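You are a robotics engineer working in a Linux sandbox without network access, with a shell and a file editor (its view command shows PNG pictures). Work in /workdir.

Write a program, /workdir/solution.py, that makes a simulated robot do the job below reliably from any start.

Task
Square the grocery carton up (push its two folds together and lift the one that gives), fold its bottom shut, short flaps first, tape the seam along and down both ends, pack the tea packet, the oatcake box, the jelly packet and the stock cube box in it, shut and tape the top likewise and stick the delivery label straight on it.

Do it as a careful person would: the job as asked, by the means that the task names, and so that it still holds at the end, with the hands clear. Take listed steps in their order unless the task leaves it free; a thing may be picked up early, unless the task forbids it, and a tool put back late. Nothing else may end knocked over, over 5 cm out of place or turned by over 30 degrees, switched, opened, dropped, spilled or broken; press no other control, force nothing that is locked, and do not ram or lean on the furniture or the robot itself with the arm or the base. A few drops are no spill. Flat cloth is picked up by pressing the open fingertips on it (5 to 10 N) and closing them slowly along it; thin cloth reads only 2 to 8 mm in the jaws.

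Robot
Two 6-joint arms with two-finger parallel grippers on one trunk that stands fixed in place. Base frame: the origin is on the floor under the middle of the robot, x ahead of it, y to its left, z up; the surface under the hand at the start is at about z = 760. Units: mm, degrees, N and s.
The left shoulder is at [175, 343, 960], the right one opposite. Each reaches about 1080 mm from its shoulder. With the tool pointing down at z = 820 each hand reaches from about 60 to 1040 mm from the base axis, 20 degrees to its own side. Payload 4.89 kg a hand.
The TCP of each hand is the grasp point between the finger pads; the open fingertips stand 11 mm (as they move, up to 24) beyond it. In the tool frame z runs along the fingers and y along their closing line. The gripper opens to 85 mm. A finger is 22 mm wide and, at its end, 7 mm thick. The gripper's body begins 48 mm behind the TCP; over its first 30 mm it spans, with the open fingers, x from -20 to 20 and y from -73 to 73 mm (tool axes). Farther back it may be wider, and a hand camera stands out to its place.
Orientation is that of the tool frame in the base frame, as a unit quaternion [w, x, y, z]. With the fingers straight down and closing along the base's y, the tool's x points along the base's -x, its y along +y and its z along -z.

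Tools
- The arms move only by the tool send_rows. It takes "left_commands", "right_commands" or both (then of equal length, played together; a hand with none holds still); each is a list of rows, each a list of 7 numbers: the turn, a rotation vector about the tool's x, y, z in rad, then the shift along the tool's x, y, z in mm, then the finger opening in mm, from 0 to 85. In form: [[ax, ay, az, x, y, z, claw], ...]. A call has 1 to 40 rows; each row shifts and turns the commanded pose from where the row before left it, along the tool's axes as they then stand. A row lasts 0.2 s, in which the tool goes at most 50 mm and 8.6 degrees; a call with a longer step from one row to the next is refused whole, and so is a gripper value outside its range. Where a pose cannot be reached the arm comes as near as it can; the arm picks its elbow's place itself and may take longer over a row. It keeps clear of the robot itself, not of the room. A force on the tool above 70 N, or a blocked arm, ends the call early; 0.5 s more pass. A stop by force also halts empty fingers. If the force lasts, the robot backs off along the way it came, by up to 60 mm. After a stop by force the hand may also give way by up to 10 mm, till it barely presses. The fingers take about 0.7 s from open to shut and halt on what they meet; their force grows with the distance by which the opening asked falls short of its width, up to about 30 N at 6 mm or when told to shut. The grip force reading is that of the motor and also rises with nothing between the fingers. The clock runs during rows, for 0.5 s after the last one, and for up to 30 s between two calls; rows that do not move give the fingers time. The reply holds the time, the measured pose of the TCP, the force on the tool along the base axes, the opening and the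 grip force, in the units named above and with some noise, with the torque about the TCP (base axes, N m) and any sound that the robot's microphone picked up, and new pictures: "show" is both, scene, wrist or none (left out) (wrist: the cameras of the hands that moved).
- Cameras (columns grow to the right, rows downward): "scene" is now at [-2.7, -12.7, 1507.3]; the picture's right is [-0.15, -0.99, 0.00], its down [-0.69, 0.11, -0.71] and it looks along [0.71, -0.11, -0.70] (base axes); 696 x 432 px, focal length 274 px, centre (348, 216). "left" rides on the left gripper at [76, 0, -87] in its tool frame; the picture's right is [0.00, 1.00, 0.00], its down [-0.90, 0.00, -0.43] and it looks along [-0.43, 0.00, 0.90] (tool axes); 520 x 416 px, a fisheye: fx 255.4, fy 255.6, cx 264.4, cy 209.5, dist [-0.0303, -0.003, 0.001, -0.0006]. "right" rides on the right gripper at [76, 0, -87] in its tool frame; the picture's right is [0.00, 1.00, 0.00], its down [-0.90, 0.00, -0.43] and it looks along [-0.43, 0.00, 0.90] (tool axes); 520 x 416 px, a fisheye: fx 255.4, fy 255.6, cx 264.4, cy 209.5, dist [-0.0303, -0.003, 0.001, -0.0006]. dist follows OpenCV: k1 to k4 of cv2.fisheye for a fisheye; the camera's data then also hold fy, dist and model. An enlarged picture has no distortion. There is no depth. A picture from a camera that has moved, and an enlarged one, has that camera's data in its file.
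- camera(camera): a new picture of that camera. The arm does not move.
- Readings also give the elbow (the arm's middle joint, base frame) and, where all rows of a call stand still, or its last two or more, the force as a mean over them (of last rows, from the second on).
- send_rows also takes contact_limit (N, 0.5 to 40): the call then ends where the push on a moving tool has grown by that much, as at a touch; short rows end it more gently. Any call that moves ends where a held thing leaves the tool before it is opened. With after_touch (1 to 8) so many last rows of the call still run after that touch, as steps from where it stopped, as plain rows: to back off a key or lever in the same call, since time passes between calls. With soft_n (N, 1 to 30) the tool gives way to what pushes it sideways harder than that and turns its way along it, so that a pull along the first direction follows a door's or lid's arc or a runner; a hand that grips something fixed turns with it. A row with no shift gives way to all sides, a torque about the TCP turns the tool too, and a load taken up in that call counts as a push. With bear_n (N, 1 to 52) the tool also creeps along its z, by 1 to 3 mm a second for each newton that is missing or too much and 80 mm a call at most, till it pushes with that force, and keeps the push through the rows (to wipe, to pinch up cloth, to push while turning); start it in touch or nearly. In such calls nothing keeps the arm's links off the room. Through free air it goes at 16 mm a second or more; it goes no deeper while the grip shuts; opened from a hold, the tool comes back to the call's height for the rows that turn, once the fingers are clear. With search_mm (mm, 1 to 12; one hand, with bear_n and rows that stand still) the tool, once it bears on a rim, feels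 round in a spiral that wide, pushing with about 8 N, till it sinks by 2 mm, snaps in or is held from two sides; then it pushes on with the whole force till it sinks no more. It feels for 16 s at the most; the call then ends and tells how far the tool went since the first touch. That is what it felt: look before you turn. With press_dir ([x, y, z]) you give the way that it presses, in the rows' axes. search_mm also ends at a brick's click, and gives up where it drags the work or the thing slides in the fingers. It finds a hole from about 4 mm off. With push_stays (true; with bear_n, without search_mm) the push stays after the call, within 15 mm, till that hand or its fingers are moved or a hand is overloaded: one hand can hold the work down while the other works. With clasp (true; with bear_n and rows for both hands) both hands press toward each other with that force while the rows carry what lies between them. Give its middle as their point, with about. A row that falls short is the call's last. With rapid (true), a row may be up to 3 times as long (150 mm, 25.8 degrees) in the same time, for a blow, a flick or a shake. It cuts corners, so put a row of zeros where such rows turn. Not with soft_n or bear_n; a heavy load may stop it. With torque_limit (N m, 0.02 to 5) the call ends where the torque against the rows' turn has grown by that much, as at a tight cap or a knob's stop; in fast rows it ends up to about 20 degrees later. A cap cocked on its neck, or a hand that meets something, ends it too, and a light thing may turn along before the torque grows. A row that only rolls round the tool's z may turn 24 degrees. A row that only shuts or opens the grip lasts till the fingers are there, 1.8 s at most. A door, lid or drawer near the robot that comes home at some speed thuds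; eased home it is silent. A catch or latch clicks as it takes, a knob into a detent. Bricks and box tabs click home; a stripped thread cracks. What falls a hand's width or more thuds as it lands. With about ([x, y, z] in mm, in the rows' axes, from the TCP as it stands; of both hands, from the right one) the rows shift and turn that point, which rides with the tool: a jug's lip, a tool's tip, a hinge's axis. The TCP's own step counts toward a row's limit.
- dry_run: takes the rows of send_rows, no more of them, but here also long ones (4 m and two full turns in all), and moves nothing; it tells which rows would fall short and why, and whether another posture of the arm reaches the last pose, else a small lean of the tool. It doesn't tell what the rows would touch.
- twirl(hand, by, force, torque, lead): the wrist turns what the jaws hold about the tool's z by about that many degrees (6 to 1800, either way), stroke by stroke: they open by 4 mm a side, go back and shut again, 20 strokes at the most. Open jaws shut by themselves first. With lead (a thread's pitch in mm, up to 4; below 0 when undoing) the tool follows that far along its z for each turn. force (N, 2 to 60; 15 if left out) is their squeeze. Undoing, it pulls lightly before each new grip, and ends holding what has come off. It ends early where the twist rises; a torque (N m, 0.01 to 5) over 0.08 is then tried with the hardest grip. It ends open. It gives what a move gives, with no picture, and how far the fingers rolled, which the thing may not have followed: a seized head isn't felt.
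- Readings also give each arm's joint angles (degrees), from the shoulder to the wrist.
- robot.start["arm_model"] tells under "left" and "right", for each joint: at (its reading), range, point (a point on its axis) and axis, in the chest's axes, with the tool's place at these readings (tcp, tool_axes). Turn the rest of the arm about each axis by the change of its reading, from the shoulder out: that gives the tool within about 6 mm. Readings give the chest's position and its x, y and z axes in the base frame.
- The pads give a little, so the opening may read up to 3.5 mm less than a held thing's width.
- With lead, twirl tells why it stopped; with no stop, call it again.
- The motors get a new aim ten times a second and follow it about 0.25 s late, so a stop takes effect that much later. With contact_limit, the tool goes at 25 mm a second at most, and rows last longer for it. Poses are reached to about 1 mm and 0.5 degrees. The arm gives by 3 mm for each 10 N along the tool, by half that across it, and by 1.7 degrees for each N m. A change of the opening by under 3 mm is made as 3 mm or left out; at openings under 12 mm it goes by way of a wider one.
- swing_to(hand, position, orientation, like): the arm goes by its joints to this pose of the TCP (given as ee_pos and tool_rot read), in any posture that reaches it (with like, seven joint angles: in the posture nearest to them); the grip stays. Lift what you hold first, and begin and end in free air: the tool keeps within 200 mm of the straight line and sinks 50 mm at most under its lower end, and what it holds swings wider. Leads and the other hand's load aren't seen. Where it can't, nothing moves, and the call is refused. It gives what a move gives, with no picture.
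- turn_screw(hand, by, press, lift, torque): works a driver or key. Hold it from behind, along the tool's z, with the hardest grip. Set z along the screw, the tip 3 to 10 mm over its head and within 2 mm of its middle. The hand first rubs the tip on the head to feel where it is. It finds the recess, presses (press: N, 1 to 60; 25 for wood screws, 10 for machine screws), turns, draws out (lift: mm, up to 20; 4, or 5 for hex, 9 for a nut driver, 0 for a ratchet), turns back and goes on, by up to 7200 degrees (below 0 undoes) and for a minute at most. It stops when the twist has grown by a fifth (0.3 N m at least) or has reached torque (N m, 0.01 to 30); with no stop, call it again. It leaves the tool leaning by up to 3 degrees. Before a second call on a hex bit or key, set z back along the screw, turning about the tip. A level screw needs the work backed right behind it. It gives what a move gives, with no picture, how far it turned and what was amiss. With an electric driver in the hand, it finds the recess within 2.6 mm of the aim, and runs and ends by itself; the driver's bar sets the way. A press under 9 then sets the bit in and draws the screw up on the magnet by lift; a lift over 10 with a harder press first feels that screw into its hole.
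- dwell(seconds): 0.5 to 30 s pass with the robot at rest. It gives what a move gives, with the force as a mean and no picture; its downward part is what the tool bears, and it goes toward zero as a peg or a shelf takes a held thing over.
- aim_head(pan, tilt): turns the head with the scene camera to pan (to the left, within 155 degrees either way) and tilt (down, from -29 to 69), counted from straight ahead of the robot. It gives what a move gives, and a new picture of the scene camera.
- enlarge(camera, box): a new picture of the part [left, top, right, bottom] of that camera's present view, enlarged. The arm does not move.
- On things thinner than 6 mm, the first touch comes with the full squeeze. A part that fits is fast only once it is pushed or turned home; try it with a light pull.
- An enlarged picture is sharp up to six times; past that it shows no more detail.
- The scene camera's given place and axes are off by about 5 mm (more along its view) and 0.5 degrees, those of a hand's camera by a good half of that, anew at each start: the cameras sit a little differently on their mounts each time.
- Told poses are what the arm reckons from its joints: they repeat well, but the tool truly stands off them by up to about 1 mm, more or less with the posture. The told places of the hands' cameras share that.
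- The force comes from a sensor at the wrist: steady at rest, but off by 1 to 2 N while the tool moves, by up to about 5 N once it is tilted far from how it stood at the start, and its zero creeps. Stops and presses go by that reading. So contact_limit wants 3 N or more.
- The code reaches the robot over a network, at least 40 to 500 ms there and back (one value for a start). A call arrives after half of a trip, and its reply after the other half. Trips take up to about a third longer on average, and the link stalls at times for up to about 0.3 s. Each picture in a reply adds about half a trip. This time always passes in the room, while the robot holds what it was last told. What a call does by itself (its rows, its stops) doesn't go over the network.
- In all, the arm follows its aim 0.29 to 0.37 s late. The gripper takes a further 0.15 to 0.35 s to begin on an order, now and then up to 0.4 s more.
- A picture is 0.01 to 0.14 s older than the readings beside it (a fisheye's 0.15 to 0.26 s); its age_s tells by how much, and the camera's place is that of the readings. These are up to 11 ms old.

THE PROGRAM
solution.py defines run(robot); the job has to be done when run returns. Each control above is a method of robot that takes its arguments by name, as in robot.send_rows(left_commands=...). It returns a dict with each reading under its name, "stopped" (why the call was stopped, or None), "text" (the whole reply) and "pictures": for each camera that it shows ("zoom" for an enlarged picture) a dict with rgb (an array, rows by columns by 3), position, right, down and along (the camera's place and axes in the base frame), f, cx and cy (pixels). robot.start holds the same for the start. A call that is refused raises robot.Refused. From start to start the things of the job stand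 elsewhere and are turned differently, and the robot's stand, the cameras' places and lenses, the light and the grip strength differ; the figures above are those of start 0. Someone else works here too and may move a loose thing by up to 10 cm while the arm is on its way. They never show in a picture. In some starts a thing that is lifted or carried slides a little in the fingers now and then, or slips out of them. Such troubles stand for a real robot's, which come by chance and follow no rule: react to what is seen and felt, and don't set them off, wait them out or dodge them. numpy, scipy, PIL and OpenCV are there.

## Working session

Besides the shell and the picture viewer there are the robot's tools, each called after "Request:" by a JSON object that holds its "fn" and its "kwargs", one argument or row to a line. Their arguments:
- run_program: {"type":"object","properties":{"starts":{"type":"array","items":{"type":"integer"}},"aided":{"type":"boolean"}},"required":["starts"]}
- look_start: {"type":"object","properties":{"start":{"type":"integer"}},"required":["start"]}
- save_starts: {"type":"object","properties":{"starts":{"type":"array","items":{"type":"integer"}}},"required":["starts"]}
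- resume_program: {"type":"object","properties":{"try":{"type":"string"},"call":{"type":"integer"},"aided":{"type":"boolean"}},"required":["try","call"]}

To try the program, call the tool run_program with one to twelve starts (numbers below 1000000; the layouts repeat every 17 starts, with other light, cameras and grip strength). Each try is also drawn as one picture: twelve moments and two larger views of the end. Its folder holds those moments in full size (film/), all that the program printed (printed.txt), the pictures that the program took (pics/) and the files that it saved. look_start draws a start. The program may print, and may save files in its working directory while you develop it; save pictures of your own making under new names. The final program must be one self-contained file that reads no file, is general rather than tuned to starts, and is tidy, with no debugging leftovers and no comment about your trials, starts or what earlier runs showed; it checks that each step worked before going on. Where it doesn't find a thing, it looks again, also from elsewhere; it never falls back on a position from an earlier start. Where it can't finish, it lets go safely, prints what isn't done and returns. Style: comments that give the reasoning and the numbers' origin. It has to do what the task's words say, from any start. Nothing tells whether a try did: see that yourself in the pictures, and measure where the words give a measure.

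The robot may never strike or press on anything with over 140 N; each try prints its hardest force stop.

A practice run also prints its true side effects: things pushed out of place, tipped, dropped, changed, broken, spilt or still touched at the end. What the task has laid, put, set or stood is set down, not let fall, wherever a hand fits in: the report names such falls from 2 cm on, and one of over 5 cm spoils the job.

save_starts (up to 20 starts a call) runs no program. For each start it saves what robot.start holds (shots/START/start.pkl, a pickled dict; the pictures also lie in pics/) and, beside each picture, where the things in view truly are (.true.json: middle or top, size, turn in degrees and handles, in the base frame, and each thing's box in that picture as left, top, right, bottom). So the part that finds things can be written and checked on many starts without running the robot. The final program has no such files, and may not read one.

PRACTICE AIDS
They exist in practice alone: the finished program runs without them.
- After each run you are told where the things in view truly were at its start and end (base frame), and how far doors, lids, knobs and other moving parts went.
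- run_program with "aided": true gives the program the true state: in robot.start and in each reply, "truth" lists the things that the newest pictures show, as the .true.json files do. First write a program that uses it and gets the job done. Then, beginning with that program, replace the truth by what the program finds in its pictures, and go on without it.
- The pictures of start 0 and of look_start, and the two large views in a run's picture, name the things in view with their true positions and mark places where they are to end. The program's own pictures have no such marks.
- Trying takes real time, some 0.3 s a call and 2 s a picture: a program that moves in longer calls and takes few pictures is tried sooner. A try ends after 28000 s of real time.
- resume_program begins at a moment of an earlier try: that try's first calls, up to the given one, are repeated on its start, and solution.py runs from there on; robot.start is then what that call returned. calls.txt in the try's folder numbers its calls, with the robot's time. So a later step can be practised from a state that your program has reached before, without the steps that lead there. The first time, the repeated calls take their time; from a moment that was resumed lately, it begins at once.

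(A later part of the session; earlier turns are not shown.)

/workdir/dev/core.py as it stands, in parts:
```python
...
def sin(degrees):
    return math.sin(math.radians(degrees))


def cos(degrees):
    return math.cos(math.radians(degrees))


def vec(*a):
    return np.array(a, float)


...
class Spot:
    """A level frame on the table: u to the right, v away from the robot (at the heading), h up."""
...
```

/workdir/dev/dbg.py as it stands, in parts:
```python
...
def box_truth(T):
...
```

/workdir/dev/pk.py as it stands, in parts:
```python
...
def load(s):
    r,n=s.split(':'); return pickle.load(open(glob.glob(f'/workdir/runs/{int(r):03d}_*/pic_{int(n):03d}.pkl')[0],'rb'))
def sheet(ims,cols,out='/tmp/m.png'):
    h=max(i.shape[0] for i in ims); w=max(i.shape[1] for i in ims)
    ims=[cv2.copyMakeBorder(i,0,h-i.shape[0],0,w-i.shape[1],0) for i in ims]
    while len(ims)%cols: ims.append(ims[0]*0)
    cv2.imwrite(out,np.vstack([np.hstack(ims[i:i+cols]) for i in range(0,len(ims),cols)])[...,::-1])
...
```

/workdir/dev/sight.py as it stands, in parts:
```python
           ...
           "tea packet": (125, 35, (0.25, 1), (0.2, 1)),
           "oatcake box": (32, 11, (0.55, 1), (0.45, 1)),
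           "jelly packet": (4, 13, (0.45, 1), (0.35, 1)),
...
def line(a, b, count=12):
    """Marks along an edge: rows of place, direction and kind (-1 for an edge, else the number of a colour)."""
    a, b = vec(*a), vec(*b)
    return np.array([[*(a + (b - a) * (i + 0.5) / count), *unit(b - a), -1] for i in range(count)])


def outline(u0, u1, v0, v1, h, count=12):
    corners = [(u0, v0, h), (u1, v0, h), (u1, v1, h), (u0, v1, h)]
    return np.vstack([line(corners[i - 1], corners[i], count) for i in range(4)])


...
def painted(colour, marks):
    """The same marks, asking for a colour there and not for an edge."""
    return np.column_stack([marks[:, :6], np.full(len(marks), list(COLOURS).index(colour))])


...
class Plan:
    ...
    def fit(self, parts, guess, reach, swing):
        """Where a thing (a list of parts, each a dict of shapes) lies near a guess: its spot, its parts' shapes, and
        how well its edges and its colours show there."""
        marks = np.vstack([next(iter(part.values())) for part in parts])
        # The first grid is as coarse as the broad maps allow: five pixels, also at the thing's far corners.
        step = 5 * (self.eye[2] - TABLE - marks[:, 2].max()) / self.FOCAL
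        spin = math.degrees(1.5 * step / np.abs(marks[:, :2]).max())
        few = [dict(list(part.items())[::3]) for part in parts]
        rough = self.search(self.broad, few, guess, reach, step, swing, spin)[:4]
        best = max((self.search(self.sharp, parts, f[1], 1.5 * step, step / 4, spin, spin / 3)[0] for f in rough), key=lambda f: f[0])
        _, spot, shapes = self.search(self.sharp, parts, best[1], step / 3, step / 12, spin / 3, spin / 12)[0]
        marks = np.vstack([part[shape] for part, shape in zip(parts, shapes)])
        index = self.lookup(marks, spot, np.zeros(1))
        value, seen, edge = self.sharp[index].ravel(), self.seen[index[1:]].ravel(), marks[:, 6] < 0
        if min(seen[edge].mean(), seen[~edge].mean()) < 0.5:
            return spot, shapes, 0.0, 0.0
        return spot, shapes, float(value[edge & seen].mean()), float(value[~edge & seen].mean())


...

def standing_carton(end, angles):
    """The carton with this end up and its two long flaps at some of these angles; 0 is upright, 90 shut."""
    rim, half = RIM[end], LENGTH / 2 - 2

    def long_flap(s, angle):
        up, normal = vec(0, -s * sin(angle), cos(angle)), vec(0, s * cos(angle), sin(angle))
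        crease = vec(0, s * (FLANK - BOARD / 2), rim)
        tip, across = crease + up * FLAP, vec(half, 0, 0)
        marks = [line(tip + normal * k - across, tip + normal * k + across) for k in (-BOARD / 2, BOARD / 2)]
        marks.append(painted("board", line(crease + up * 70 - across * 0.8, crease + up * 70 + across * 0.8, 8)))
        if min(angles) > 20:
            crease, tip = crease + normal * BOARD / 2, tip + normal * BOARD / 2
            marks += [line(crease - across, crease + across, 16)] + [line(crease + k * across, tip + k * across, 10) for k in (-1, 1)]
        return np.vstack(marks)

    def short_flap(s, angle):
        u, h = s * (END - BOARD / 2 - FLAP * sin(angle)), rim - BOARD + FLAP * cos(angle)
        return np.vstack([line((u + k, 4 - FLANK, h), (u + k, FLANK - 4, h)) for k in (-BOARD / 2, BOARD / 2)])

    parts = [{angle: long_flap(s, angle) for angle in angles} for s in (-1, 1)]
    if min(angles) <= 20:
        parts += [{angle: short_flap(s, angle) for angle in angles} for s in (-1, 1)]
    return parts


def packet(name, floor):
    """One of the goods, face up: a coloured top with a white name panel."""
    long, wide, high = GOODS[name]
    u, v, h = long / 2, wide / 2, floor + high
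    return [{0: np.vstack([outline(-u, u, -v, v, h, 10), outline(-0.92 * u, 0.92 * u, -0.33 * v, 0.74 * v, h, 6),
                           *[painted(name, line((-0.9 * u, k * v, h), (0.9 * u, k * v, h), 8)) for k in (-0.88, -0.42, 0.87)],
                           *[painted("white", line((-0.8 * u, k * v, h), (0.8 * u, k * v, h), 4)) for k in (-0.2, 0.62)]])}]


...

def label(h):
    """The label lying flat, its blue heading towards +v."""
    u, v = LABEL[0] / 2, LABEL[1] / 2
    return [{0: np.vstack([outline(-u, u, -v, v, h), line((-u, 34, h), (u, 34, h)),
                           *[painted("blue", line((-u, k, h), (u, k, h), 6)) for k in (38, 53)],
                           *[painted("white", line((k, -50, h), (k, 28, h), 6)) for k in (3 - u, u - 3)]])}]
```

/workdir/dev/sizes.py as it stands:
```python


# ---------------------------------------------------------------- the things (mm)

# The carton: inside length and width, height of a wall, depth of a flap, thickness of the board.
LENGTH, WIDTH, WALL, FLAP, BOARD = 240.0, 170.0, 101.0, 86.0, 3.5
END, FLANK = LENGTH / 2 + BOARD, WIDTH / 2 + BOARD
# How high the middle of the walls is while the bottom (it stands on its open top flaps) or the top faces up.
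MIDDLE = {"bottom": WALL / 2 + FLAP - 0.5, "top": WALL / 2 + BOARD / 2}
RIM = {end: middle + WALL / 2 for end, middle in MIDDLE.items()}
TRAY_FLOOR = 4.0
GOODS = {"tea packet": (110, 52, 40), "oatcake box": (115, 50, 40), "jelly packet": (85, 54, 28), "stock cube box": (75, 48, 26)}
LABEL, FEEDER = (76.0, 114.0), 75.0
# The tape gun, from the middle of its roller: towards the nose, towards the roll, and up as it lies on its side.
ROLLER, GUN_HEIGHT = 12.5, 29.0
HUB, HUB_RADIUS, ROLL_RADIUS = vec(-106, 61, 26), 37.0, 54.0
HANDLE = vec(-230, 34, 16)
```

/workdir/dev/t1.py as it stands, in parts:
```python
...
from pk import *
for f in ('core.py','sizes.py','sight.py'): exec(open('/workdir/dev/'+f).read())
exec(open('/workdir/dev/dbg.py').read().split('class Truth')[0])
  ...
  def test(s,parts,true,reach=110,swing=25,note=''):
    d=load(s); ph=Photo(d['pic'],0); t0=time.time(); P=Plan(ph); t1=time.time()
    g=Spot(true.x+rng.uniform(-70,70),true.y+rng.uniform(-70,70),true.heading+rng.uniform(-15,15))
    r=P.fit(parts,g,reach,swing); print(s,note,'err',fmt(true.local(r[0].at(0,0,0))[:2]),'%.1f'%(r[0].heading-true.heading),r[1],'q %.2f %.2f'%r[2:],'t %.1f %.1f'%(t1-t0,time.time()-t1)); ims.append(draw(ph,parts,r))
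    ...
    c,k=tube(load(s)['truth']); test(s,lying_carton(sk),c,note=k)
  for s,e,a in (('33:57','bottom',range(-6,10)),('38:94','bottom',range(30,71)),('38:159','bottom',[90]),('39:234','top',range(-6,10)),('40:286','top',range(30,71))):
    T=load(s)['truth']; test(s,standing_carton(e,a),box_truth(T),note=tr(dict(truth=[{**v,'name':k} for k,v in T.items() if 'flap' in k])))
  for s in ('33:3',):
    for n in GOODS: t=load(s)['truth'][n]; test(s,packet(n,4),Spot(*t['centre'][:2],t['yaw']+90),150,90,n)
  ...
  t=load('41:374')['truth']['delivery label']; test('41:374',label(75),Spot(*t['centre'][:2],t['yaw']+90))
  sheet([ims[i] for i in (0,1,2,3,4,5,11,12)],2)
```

View /tmp/m.png

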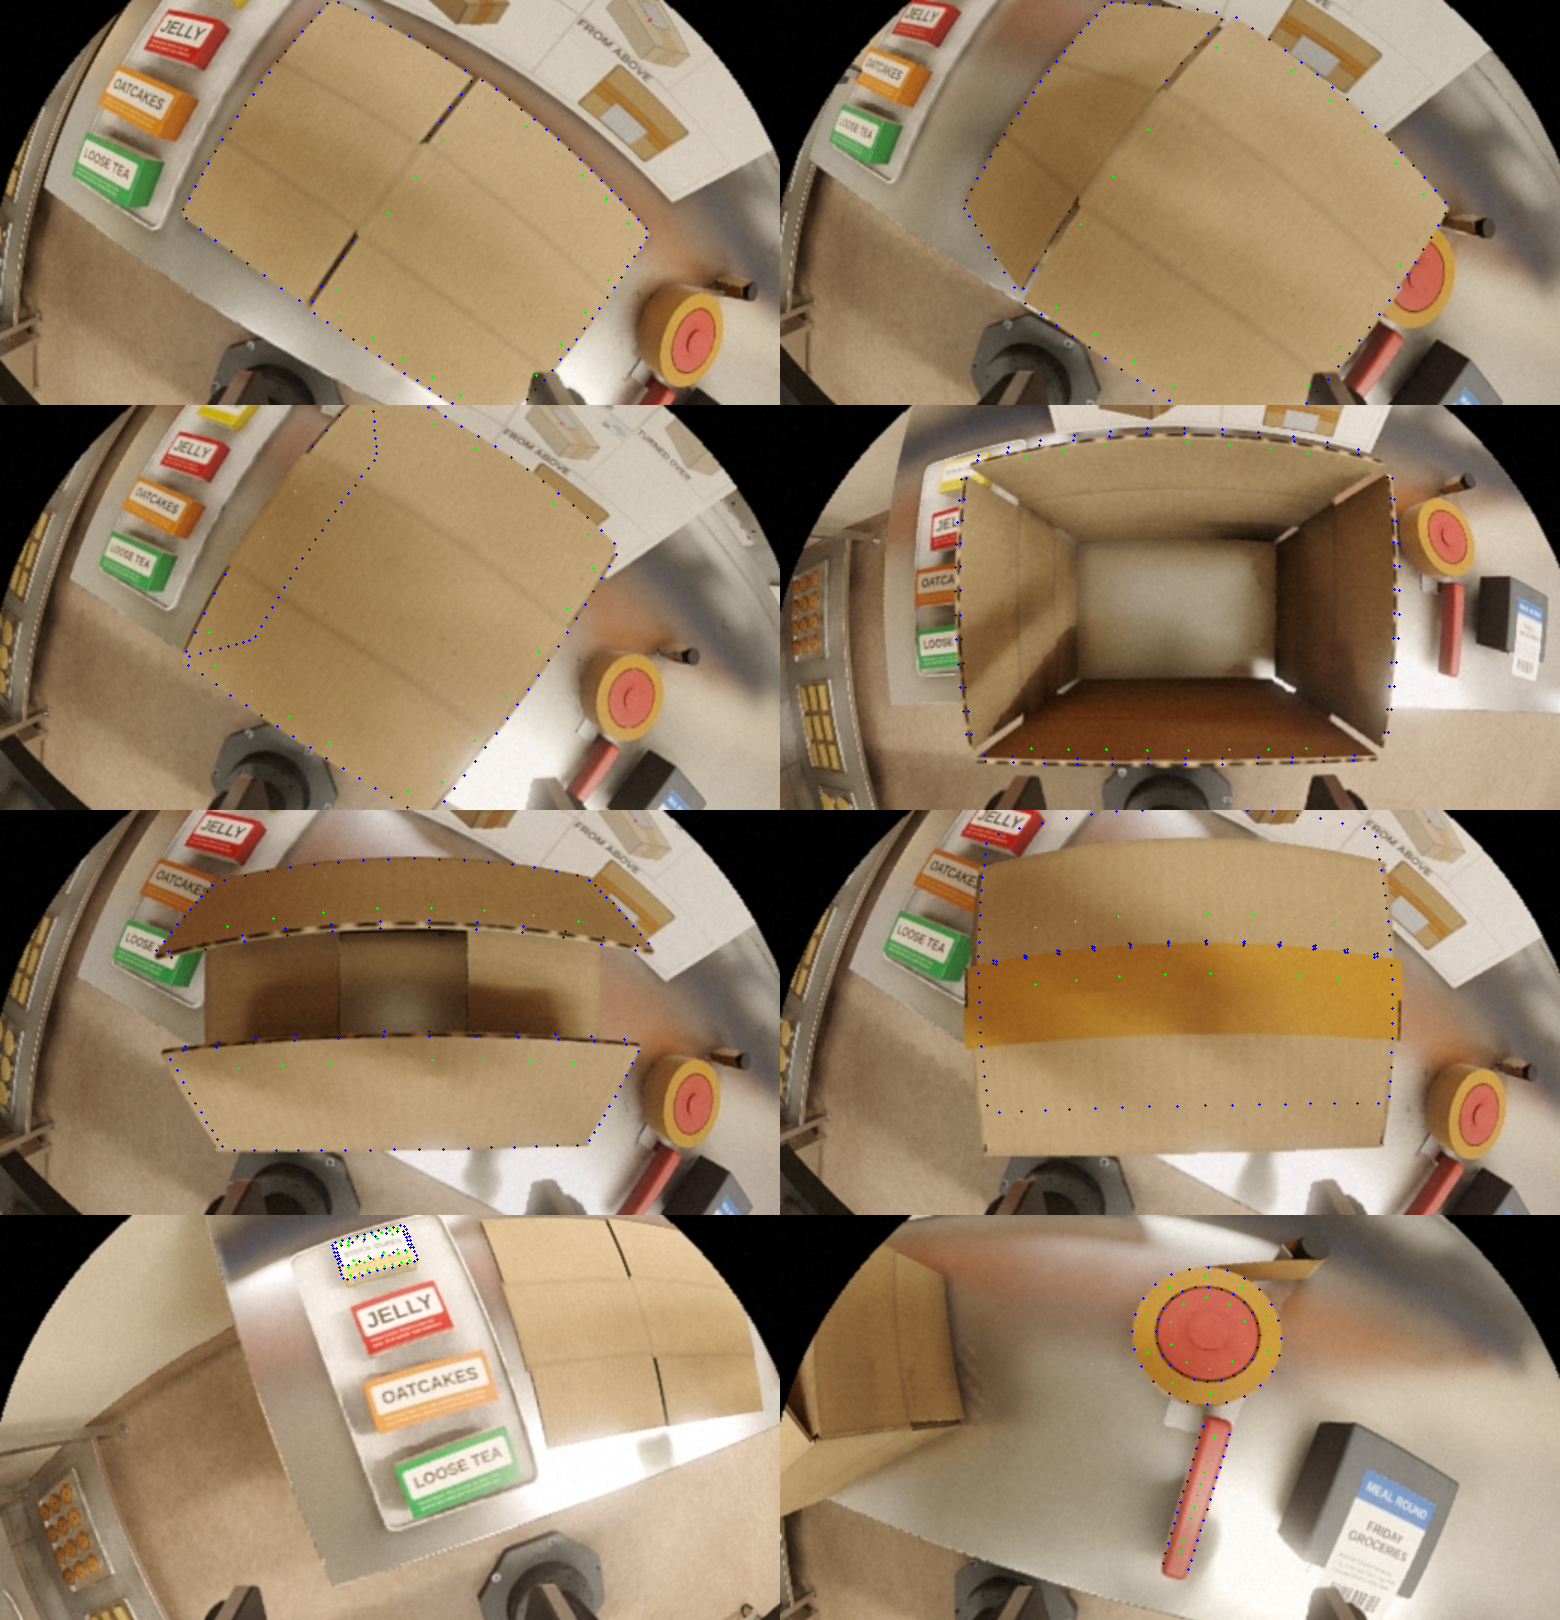

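```bash
cd /workdir/dev; mkdir -p old/v1; cp core.py eyes0.py job.py dbg.py fake.py old/v1/; python3 - <<'E'
s=open('sight.py').read()
a=s.index("def standing_carton"); b=s.index("def packet")
s=s[:a]+'''def open_carton(end):
    """The carton with the four flaps of this end standing up: both borders of each flap's edge."""
    rim, u, v = RIM[end] + FLAP, LENGTH / 2, WIDTH / 2
    marks = [painted("board", outline(-u, u, -v, v, rim - 25, 6))]
    for s in (-1, 1):
        for k in (0, BOARD):
            marks += [line((-u, s * (v + k), rim), (u, s * (v + k), rim), 16),
                      line((s * (u + k), -v, rim - BOARD), (s * (u + k), v, rim - BOARD))]
    return [{0: np.vstack(marks)}]


def ajar_carton(end):
    """The carton with its two long flaps sprung back part of the way; 0 degrees is upright, 90 shut."""
    across = vec(LENGTH / 2 - 2, 0, 0)

    def flap(s, angle):
        up, out = vec(0, -s * sin(angle), cos(angle)), vec(0, s * cos(angle), sin(angle)) * BOARD
        crease = vec(0, s * (FLANK - BOARD / 2), RIM[end]) + out / 2
        tip, face = crease + up * FLAP, crease + up * 60
        return np.vstack([line(tip - across, tip + across), line(tip - out - across, tip - out + across),
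                          line(crease - across, crease + across, 16), *[line(crease + k * across, tip + k * across, 10) for k in (-1, 1)],
                          painted("board", line(face - across * 0.8, face + across * 0.8, 8))])

    return [{angle: flap(s, angle) for angle in np.arange(24, 76, 1.5)} for s in (-1, 1)]


def shut_carton(end):
    """The closed end, with the two borders of the tape or with the bare seam."""
    top = RIM[end] + BOARD / 2
    body = np.vstack([outline(1.5 - END, END - 1.5, -FLANK, FLANK, top, 16), painted("board", outline(-105, 105, -70, 70, top, 6))])
    return [{0: body}, {v: np.vstack([line((-END, s * v, top), (END, s * v, top)) for s in (-1, 1)]) for v in (TAPE / 2, 1.5)}]


def carton_on_side():
    """The carton on its side, the open top towards the robot: a wall and its flap face up."""
    u, near, far, top = LENGTH / 2, -WALL / 2 - FLAP, WALL / 2 + BOARD / 2, 2 * FLANK
    return [{0: np.vstack([outline(-u - 1, u + 1, near, far, top, 16), painted("board", outline(12 - u, u - 12, near + 12, far - 12, top, 6))])}]


'''+s[b:]
a=s.index("def label(h)")
s=s[:a]+'''def label(h, slopes=((0, 0),)):
    """The label, its blue heading towards +v and its other end at the height h.

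    Held by that end, it starts at a slope and sags by a further angle, as a beam does under its own weight.
    """
    def shape(slope, sag):
        u, part = LABEL[0] / 2, np.arange(0.5, LABEL[1]) / LABEL[1]
        angles = np.radians(slope + sag * (1 - (1 - part) ** 3))
        spine = np.cumsum(np.column_stack([0 * part, np.cos(angles), -np.sin(angles)]), axis=0) + vec(0, -LABEL[1] / 2, h)

        def at(across, along):
            return spine[along] + vec(across, 0, 0)

        return np.vstack([*[line(at(-u, k), at(u, k), 10) for k in (0, 90, -1)],
                          *[line(at(s * u, k), at(s * u, k + 28), 4) for s in (-1, 1) for k in range(0, 85, 28)],
                          *[painted("blue", line(at(-u, k), at(u, k), 6)) for k in (94, 109)],
                          *[painted("white", line(at(k, 30), at(k, 85), 6)) for k in (3 - u, u - 3)]])

    return [{slope: shape(*slope) for slope in slopes}]
'''
s=s.replace('"oatcake box": (32, 11, (0.55, 1), (0.45, 1))','"oatcake box": (32, 11, (0.4, 1), (0.4, 1))')
s=s.replace("""        few = [dict(list(part.items())[::3]) for part in parts]
""","""        few = [dict(list(part.items())[::2 if len(part) > 2 else 1]) for part in parts]
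""")
open('sight.py','w').write(s)
s=open('sizes.py').read()
s=s.replace("ROLLER, GUN_HEIGHT = 12.5, 29.0","TAPE, ROLLER, GUN_HEIGHT = 48.0, 12.5, 29.0")
open('sizes.py','w').write(s)
s=open('t1.py').read()
a=s.index("  for s,e,a in"); b=s.index("  for s in ('33:3',)")
s=s[:a]+'''  for s,e in (('33:57','bottom'),('38:94','bottom'),('38:159','bottom'),('39:234','top'),('40:286','top')):
    T=load(s)['truth']
    for f in (open_carton,ajar_carton,shut_carton): test(s,f(e),box_truth(T),note=f.__name__)
'''+s[b:]
s=s.replace("  sheet([ims[i] for i in (0,1,2,3,4,5,11,12)],2)","""  for s,n,h in (('39:234','oatcake box',47),('39:234','jelly packet',7),('39:249','stock cube box',35),('38:203','tea packet',7)):
    t=load(s)['truth'][n]; test(s,packet(n,h),Spot(*t['centre'][:2],t['yaw']+90),100,30,n)
  t=load('44:447')['truth']['delivery label']; test('44:447',label(106),Spot(*t['centre'][:2],t['yaw']+90))
  sheet(ims[-6:],2)""")
open('t1.py','w').write(s)
E
python3 t1.py
```

```text
33:6 2.0 err -2.3,2.9 0.8 [2] q 0.72 1.00 t 1.2 0.1
33:30 35.7 err -0.3,2.1 -0.0 [37] q 0.71 1.00 t 1.1 1.1
33:43 84.0 err 6.6,3.7 -0.2 [86] q 0.47 0.99 t 1.1 0.7
33:57 open_carton err -2.9,3.3 -0.6 [0] q 0.60 1.00 t 0.9 0.1
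33:57 ajar_carton err -1.6,47.1 0.4 [np.float64(75.0), np.float64(25.5)] q 0.54 0.85 t 1.0 1.8
33:57 shut_carton err -52.4,-29.6 -0.2 [0, 24.0] q 0.52 1.00 t 1.0 0.1
38:94 open_carton err -2.7,-63.1 0.4 [0] q 0.50 0.89 t 1.0 0.2
38:94 ajar_carton err -0.8,2.4 0.5 [np.float64(52.5), np.float64(43.5)] q 0.67 1.00 t 1.0 4.4
38:94 shut_carton err -1.7,3.2 0.3 [0, 24.0] q 0.52 1.00 t 1.0 0.1
38:159 open_carton err 43.2,29.6 0.6 [0] q 0.00 0.00 t 1.1 0.4
38:159 ajar_carton err 7.4,1.8 0.6 [np.float64(49.5), np.float64(55.5)] q 0.54 1.00 t 0.9 8.2
38:159 shut_carton err -1.2,2.5 0.3 [0, 24.0] q 0.70 1.00 t 1.1 0.1
39:234 open_carton err -1.1,3.5 -0.5 [0] q 0.65 1.00 t 1.1 0.1
39:234 ajar_carton err -53.6,45.7 0.6 [np.float64(36.0), np.float64(27.0)] q 0.55 0.90 t 1.0 1.8
39:234 shut_carton err -55.4,-24.6 0.4 [0, 1.5] q 0.55 0.92 t 0.9 0.1
40:286 open_carton err 44.4,-63.8 -0.2 [0] q 0.00 0.00 t 0.9 0.3
40:286 ajar_carton err -1.7,2.1 0.0 [np.float64(52.5), np.float64(43.5)] q 0.69 1.00 t 1.0 5.0
40:286 shut_carton err -1.8,3.1 0.3 [0, 24.0] q 0.54 1.00 t 1.0 0.1
33:3 tea packet err -1.1,1.5 -1.5 [0] q 0.87 0.96 t 1.1 0.0
33:3 oatcake box err -1.2,1.8 -1.1 [0] q 0.87 1.00 t 1.0 0.0
33:3 jelly packet err -1.1,2.0 -0.4 [0] q 0.90 1.00 t 1.1 0.0
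33:3 stock cube box err -1.9,2.5 -1.1 [0] q 0.75 0.81 t 1.0 0.0
38:97  err -0.0,2.6 0.1 [0] q 0.88 0.86 t 1.1 0.0
41:374  err -0.4,3.1 -0.2 [(0, 0)] q 0.66 1.00 t 1.0 0.1
39:234 oatcake box err -2.1,2.3 -0.6 [0] q 0.90 0.99 t 1.1 0.0
39:234 jelly packet err -2.1,2.1 0.8 [0] q 0.87 0.93 t 1.0 0.0
39:249 stock cube box err -1.2,1.3 0.4 [0] q 0.89 0.91 t 1.0 0.0
38:203 tea packet err -2.0,1.3 0.1 [0] q 0.90 1.00 t 1.0 0.0
44:447  err 1.9,-0.1 -0.8 [(0, 0)] q 0.79 1.00 t 1.0 0.0
```

View /tmp/m.png

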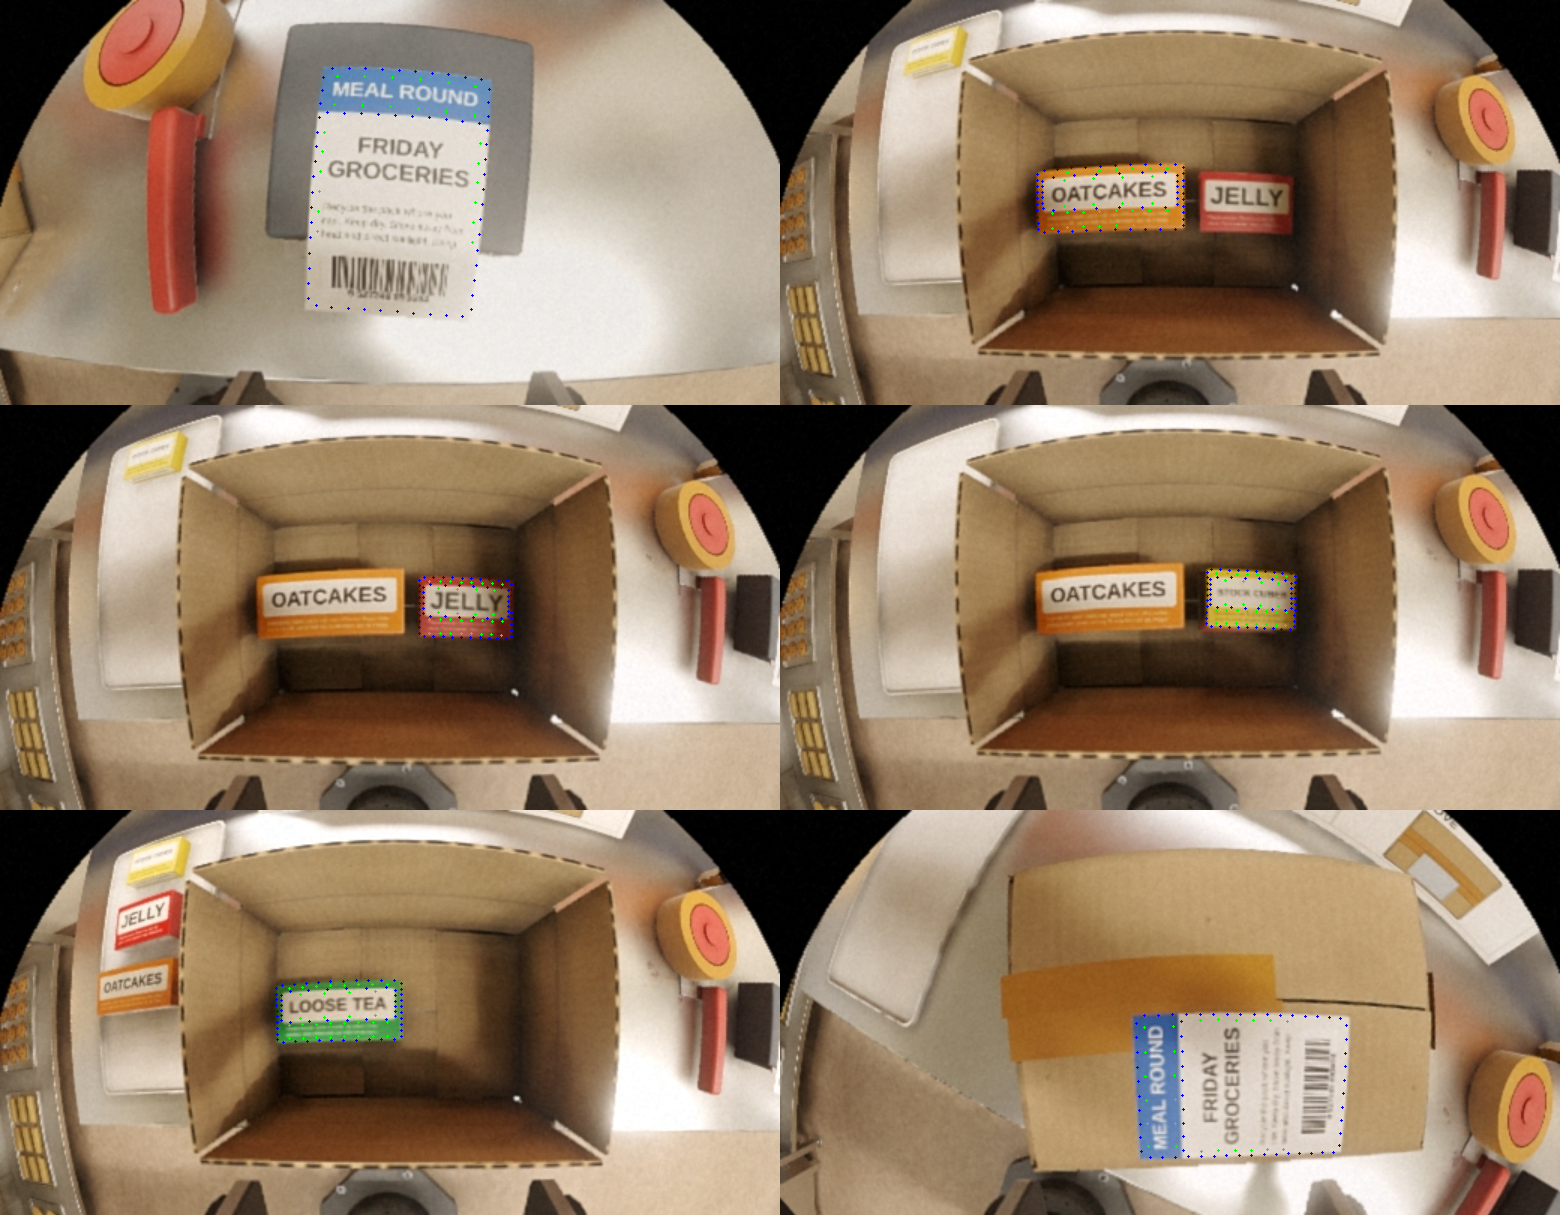

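```bash
cd /workdir/dev; ls -la; wc -l *.py; cat core.py sizes.py
```

```text
total 156
drwxr-xr-x 3 agent agent  4096 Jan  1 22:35 .
drwxr-xr-x 9 agent agent  4096 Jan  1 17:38 ..
-rw-r--r-- 1 agent agent  3017 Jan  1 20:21 clear.py
-rw-r--r-- 1 agent agent 12613 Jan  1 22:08 core.py
-rw-r--r-- 1 agent agent  6908 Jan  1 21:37 dbg.py
-rw-r--r-- 1 agent agent  1569 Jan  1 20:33 eyes0.py
-rw-r--r-- 1 agent agent  8298 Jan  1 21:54 fake.py
-rw-r--r-- 1 agent agent   586 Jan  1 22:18 fk.py
-rw-r--r-- 1 agent agent   976 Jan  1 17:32 geo.py
-rw-r--r-- 1 agent agent 21312 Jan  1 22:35 job.py
-rw-r--r-- 1 agent agent   806 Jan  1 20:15 lay.py
-rwxr-xr-x 1 agent agent   190 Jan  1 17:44 log.sh
-rwxr-xr-x 1 agent agent   133 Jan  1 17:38 mk.sh
-rw-r--r-- 1 agent agent   497 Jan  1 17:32 mont.py
drwxr-xr-x 3 agent agent  4096 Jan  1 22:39 old
-rw-r--r-- 1 agent agent  1067 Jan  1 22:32 orth.py
-rw-r--r-- 1 agent agent  1785 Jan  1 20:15 ortho.py
-rw-r--r-- 1 agent agent   696 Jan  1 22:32 pk.py
-rw-r--r-- 1 agent agent    51 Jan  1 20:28 r0.py
-rwxr-xr-x 1 agent agent   392 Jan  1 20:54 res.sh
-rw-r--r-- 1 agent agent 13458 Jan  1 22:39 sight.py
-rw-r--r-- 1 agent agent   977 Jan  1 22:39 sizes.py
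-rw-r--r-- 1 agent agent  2303 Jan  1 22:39 t1.py
-rw-r--r-- 1 agent agent  1177 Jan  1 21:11 x1.py
-rw-r--r-- 1 agent agent  1150 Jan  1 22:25 x2.py
   48 clear.py
  300 core.py
  123 dbg.py
   43 eyes0.py
  117 fake.py
   11 fk.py
   21 geo.py
  403 job.py
   11 lay.py
   12 mont.py
   16 orth.py
   22 ortho.py
   13 pk.py
    4 r0.py
  235 sight.py
   17 sizes.py
   30 t1.py
   21 x1.py
   24 x2.py
 1471 total
import math
import re

import cv2
import numpy as np
from scipy.optimize import least_squares
from scipy.spatial.transform import Rotation

HANDS = ("left", "right")
SIDE = {"left": -1.0, "right": 1.0}
UP = np.array([0.0, 0.0, 1.0])
TABLE = 760.0


class Trouble(Exception):
    """A step did not go as it should."""


class Slipped(Trouble):
    """What a hand was carrying has left it."""


# ---------------------------------------------------------------- geometry

def sin(degrees):
    return math.sin(math.radians(degrees))


def cos(degrees):
    return math.cos(math.radians(degrees))


def vec(*a):
    return np.array(a, float)


def unit(v):
    v = np.asarray(v, float)
    return v / np.linalg.norm(v)


def turn(axis, degrees):
    return Rotation.from_rotvec(unit(axis) * math.radians(degrees)).as_matrix()


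def turn_between(Ra, Rb):
    """The rotation vector, in Ra's axes, that takes Ra to Rb."""
    return Rotation.from_matrix(Ra.T @ Rb).as_rotvec()


def blend(a, b, t):
    """The pose that lies the fraction t of the way from pose a to pose b."""
    return a[0] + (b[0] - a[0]) * t, a[1] @ Rotation.from_rotvec(turn_between(a[1], b[1]) * t).as_matrix()


def shifted(pose, by):
    return (pose[0] + by, *pose[1:])


def frame(along, camera):
    """The tool orientation with the fingers along one direction and the camera as near to another side as can be."""
    z = unit(along)
    y = unit(np.cross(z, camera))
    return np.column_stack([np.cross(y, z), y, z])


def tip_reach(opening):
    """How far the fingertips stand beyond the TCP: 11 mm open, 24 mm shut, on the arc of the 57 mm finger links."""
    return 24.0 - 56.9 + math.sqrt(57.15 ** 2 - (opening / 2 - 5.2) ** 2)


class Spot:
    """A level frame on the table: u to the right, v away from the robot (at the heading), h up."""

    def __init__(self, x, y, heading):
        self.x, self.y, self.heading = float(x), float(y), float(heading)
        self.V = vec(cos(heading), sin(heading), 0)
        self.U = np.cross(self.V, UP)
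        self.axes = np.column_stack([self.U, self.V, UP])

    def at(self, u, v, h):
        return vec(self.x, self.y, TABLE) + self.axes @ vec(u, v, h)

    def local(self, point):
        return self.axes.T @ (point - self.at(0, 0, 0))

    def moved(self, u=0.0, v=0.0, by=0.0):
        return Spot(*self.at(u, v, 0)[:2], self.heading + by)

    def tip(self, point, along, camera, opening, corner=(0.0, 0.0)):
        """The pose that puts a point of the fingertips' end face (corner, in tool x and y) at a place of this frame."""
        R = self.axes @ frame(along, camera)
        return self.at(*point) - R @ vec(*corner, tip_reach(opening)), R, opening

    def __repr__(self):
        return "(%.1f, %.1f, %.1f deg)" % (self.x, self.y, self.heading)


# ---------------------------------------------------------------- arms

class Arm:
    """Forward and inverse kinematics from the model that the robot gives at the start."""

    def __init__(self, start, hand):
        model = start["arm_model"][hand]
        chest = np.array(start["chest position"], float)
        self.live = [i for i, a in enumerate(model["axis"]) if np.linalg.norm(a) > 0.5]
        self.at = np.array(model["at"], float)[self.live]
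        self.range = np.array(model["range"], float)[self.live]
        self.point = np.array(model["point"], float)[self.live] + chest
        self.axis = np.array([unit(model["axis"][i]) for i in self.live])
        self.tcp = np.array(model["tcp"], float) + chest
        self.tool = Rotation.from_matrix(np.array(model["tool_axes"], float).T).as_matrix()

    def forward(self, q):
        """The tool's place and orientation, and each joint's point and axis."""
        turns = Rotation.from_rotvec(self.axis * np.radians(q - self.at)[:, None]).as_matrix()
        R, t = np.eye(3), np.zeros(3)
        points, axes = [], []
        for p, a, Ri in zip(self.point, self.axis, turns):
            points.append(R @ p + t)
            axes.append(R @ a)
            t = t + R @ (p - Ri @ p)
            R = R @ Ri
        return R @ self.tcp + t, R @ self.tool, np.array(points), np.array(axes)

    def follow(self, pose, q):
        """The joint angles for a pose near to the posture q, or None; 300 mm weigh as much as one radian."""
        q = np.array(q, float)
        for _ in range(60):
            p, R, points, axes = self.forward(q)
            error = np.r_[(pose[0] - p) / 300, R @ turn_between(R, pose[1])]
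            if np.linalg.norm(error) < 1e-3:
                return q
            J = np.vstack([np.cross(axes, p - points).T / 300, axes.T])
            step = np.linalg.solve(J.T @ J + 1e-4 * np.eye(6), J.T @ error)
            q += np.degrees(step * min(1.0, 0.3 / np.abs(step).max()))
        return None

    def posture(self, pose):
        """The elbow-up joint angles for a pose, or None. The roll is left to the end, since only the last joint makes it."""
        q = vec(0, 30, 90, 120, 90, 0)
        p, R = self.forward(q)[:2]
        swung = Rotation.align_vectors([pose[1][:, 2]], [R[:, 2]])[0].as_matrix() @ R
        for t in np.linspace(0.2, 1, 5):
            q = self.follow(blend((p, R), (pose[0], swung), t), q)
            if q is None:
                return None
        q[5] += math.degrees(turn_between(swung, pose[1]) @ swung.T @ self.forward(q)[3][5])
        q[5] = (q[5] + 180) % 360 - 180
        return q


class Rig:
    """Moves the hands through poses (position, orientation[, opening]) given in the base frame."""

    def __init__(self, robot):
        self.robot = robot
        self.now = robot.start
        self.arm = {h: Arm(robot.start, h) for h in HANDS}
        self.aim = {h: self.pose(h) for h in HANDS}
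        self.opening = {h: min(85.0, self.width(h)) for h in HANDS}
        self.carries = {h: None for h in HANDS}
        self.zero = {h: np.zeros(3) for h in HANDS}
        self.heard = ""

    def pose(self, hand):
        w, x, y, z = self.now[hand + "_tool_rot"]
        return np.array(self.now[hand + "_ee_pos"], float), Rotation.from_quat([x, y, z, w]).as_matrix()

    def force(self, hand):
        return np.array(self.now[hand + "_ft_force"], float)

    def width(self, hand):
        return float(self.now[hand + "_width"])

    def settle(self, hands=HANDS):
        """Take the measured poses as the commanded ones: right in free air and after a stop."""
        for hand in hands:
            self.aim[hand] = self.pose(hand)

    def subdivide(self, paths, step, spin):
        """Each hand's poses row by row; the hands reach their n-th waypoints together."""
        last = {h: (*self.aim[h], self.opening[h]) for h in paths}
        rows = {h: [] for h in paths}
        for k in range(max(map(len, paths.values()))):
            goals = {h: (*path[min(k, len(path) - 1)], last[h][2])[:3] for h, path in paths.items()}
            count = max(max(np.linalg.norm(goals[h][0] - last[h][0]) / step,
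                            math.degrees(np.linalg.norm(turn_between(last[h][1], goals[h][1]))) / spin) for h in paths)
            count = max(1, math.ceil(count - 1e-6))
            for h in paths:
                rows[h] += [(*blend(last[h], goals[h], i / count), goals[h][2]) for i in range(1, count + 1)]
            last = goals
        return rows

    def send(self, poses, **options):
        commands = {}
        for hand, path in poses.items():
            commands[hand + "_commands"] = rows = []
            for p, R, opening in path:
                p0, R0 = self.aim[hand]
                rows.append([*turn_between(R0, R).tolist(), *(R0.T @ (p - p0)).tolist(), float(opening)])
                self.aim[hand], self.opening[hand] = (p, R), opening
        self.now = self.robot.send_rows(**commands, **options)
        self.heard += " ".join(re.findall(r"heard:.*", self.now["text"]))

    def move(self, left=(), right=(), step=45.0, spin=8.0, **options):
        """Play the hands' waypoints together. True if a touch ended the move (only with contact_limit)."""
        paths = {h: list(path) for h, path in zip(HANDS, (left, right)) if len(path)}
        while all(paths.values()):
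            poses = self.subdivide(paths, step, spin)
            self.send({h: rows[:40] for h, rows in poses.items()}, **options)
            stop, done = self.now["stopped"], 40
            if stop or "out of reach" in self.now["text"]:
                self.settle()
                if not stop:
                    raise Trouble("an arm could not reach where it had to go")
                let_go = re.search(r"row (\d+) \((left|right) hand\): the held thing left", stop)
                if not let_go:
                    if "contact_limit" in options:
                        return True
                    raise Trouble("an arm met something on its way")
                # The robot also reports this when two open fingers just lift off a surface.
                if self.carries[let_go[2]]:
                    raise Slipped("the %s slipped out of the fingers" % self.carries[let_go[2]])
                done = int(let_go[1]) - 1
            paths = {h: rows[done:] for h, rows in poses.items()}
        return False

    def route(self, hand, waypoints):
        """Straight lines through the waypoints, with the turns that the joints would make, so that none runs out."""
        arm, path = self.arm[hand], []
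        last, q0 = self.aim[hand], np.array(self.now[hand + "_joint angles"], float)[arm.live]
        for goal in waypoints:
            q1 = arm.posture(goal)
            if q1 is None:
                raise Trouble("a place is out of the %s arm's reach" % hand)
            for t in (0.25, 0.5, 0.75):
                path.append((last[0] + (goal[0] - last[0]) * t, arm.forward(q0 + (q1 - q0) * t)[1], *goal[2:]))
            path.append(goal)
            last, q0 = goal, q1
        return path

    def travel(self, left=(), right=(), **options):
        """A move through free air, which ends at rest."""
        ways = {h: way for h, way in zip(HANDS, (left, right)) if len(way)}
        self.settle(ways)
        return self.move(**{h: self.route(h, way) + [way[-1]] for h, way in ways.items()}, **options)

    def together(self, pairs, **options):
        left, right = zip(*pairs)
        return self.move(left=left, right=right, **options)

    def here(self, hand, by=(0, 0, 0), opening=None):
        """The hand's commanded pose, shifted."""
        return self.aim[hand][0] + by, self.aim[hand][1], self.opening[hand] if opening is None else opening

    def grip(self, **openings):
        """Set the fingers and wait for them: they start up to 0.75 s late."""
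        self.move(**{h: [self.here(h, opening=o)] * 4 for h, o in openings.items()})

    def touch(self, hand, by, limit=4.0, step=2.0):
        """Feel along a line. How far the hand went until it touched, or None."""
        start = self.pose(hand)[0]
        if self.move(**{hand: [self.here(hand, by)]}, step=step, contact_limit=limit):
            return float((self.pose(hand)[0] - start) @ unit(by))
        return None

    def tare(self, hand):
        """Note what the force sensor reads in free air: its zero shifts as the tool tilts."""
        self.move(**{hand: [self.here(hand)] * 3})
        self.zero[hand] = self.force(hand)

    def push(self, hand, direction):
        return float((self.zero[hand] - self.force(hand)) @ direction)

    def bear(self, hand, direction, newtons, most=12.0):
        """Creep along a direction until the hand pushes with that force; how far it went.

        Unlike a touch this stops nothing, so the other hand keeps its own push. Arm and fingers give by about 0.5 mm a newton.
        """
        went = 0.0
        for _ in range(14):
            lack = newtons - self.push(hand, direction)
            if -0.35 * newtons < lack < 0.12 * newtons:
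                return went
            step = float(np.clip(lack * 0.5, -3, max(3, 0.3 * newtons)))
            went += step
            if went > most:
                break
            self.move(**{hand: [self.here(hand, direction * step)] * 4})
        raise Trouble("the %s hand found nothing to press on" % hand)

    def stroke(self, hand, by, direction, newtons, stage):
        """Slide or roll along a surface, and mend the push after every stage; how far it crept."""
        count, crept = math.ceil(np.linalg.norm(by) / stage), self.bear(hand, direction, newtons, 8)
        for _ in range(count):
            self.move(**{hand: [self.here(hand, by / count)] * 3}, step=4)
            crept += self.bear(hand, direction, newtons, 8)
        return crept


# ---------------------------------------------------------------- the things (mm)

# The carton: inside length and width, height of a wall, depth of a flap, thickness of the board.
LENGTH, WIDTH, WALL, FLAP, BOARD = 240.0, 170.0, 101.0, 86.0, 3.5
END, FLANK = LENGTH / 2 + BOARD, WIDTH / 2 + BOARD
# How high the middle of the walls is while the bottom (it stands on its open top flaps) or the top faces up.
MIDDLE = {"bottom": WALL / 2 + FLAP - 0.5, "top": WALL / 2 + BOARD / 2}
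RIM = {end: middle + WALL / 2 for end, middle in MIDDLE.items()}
TRAY_FLOOR = 4.0
GOODS = {"tea packet": (110, 52, 40), "oatcake box": (115, 50, 40), "jelly packet": (85, 54, 28), "stock cube box": (75, 48, 26)}
LABEL, FEEDER = (76.0, 114.0), 75.0
# The tape gun, from the middle of its roller: towards the nose, towards the roll, and up as it lies on its side.
TAPE, ROLLER, GUN_HEIGHT = 48.0, 12.5, 29.0
HUB, HUB_RADIUS, ROLL_RADIUS = vec(-106, 61, 26), 37.0, 54.0
HANDLE = vec(-230, 34, 16)
```

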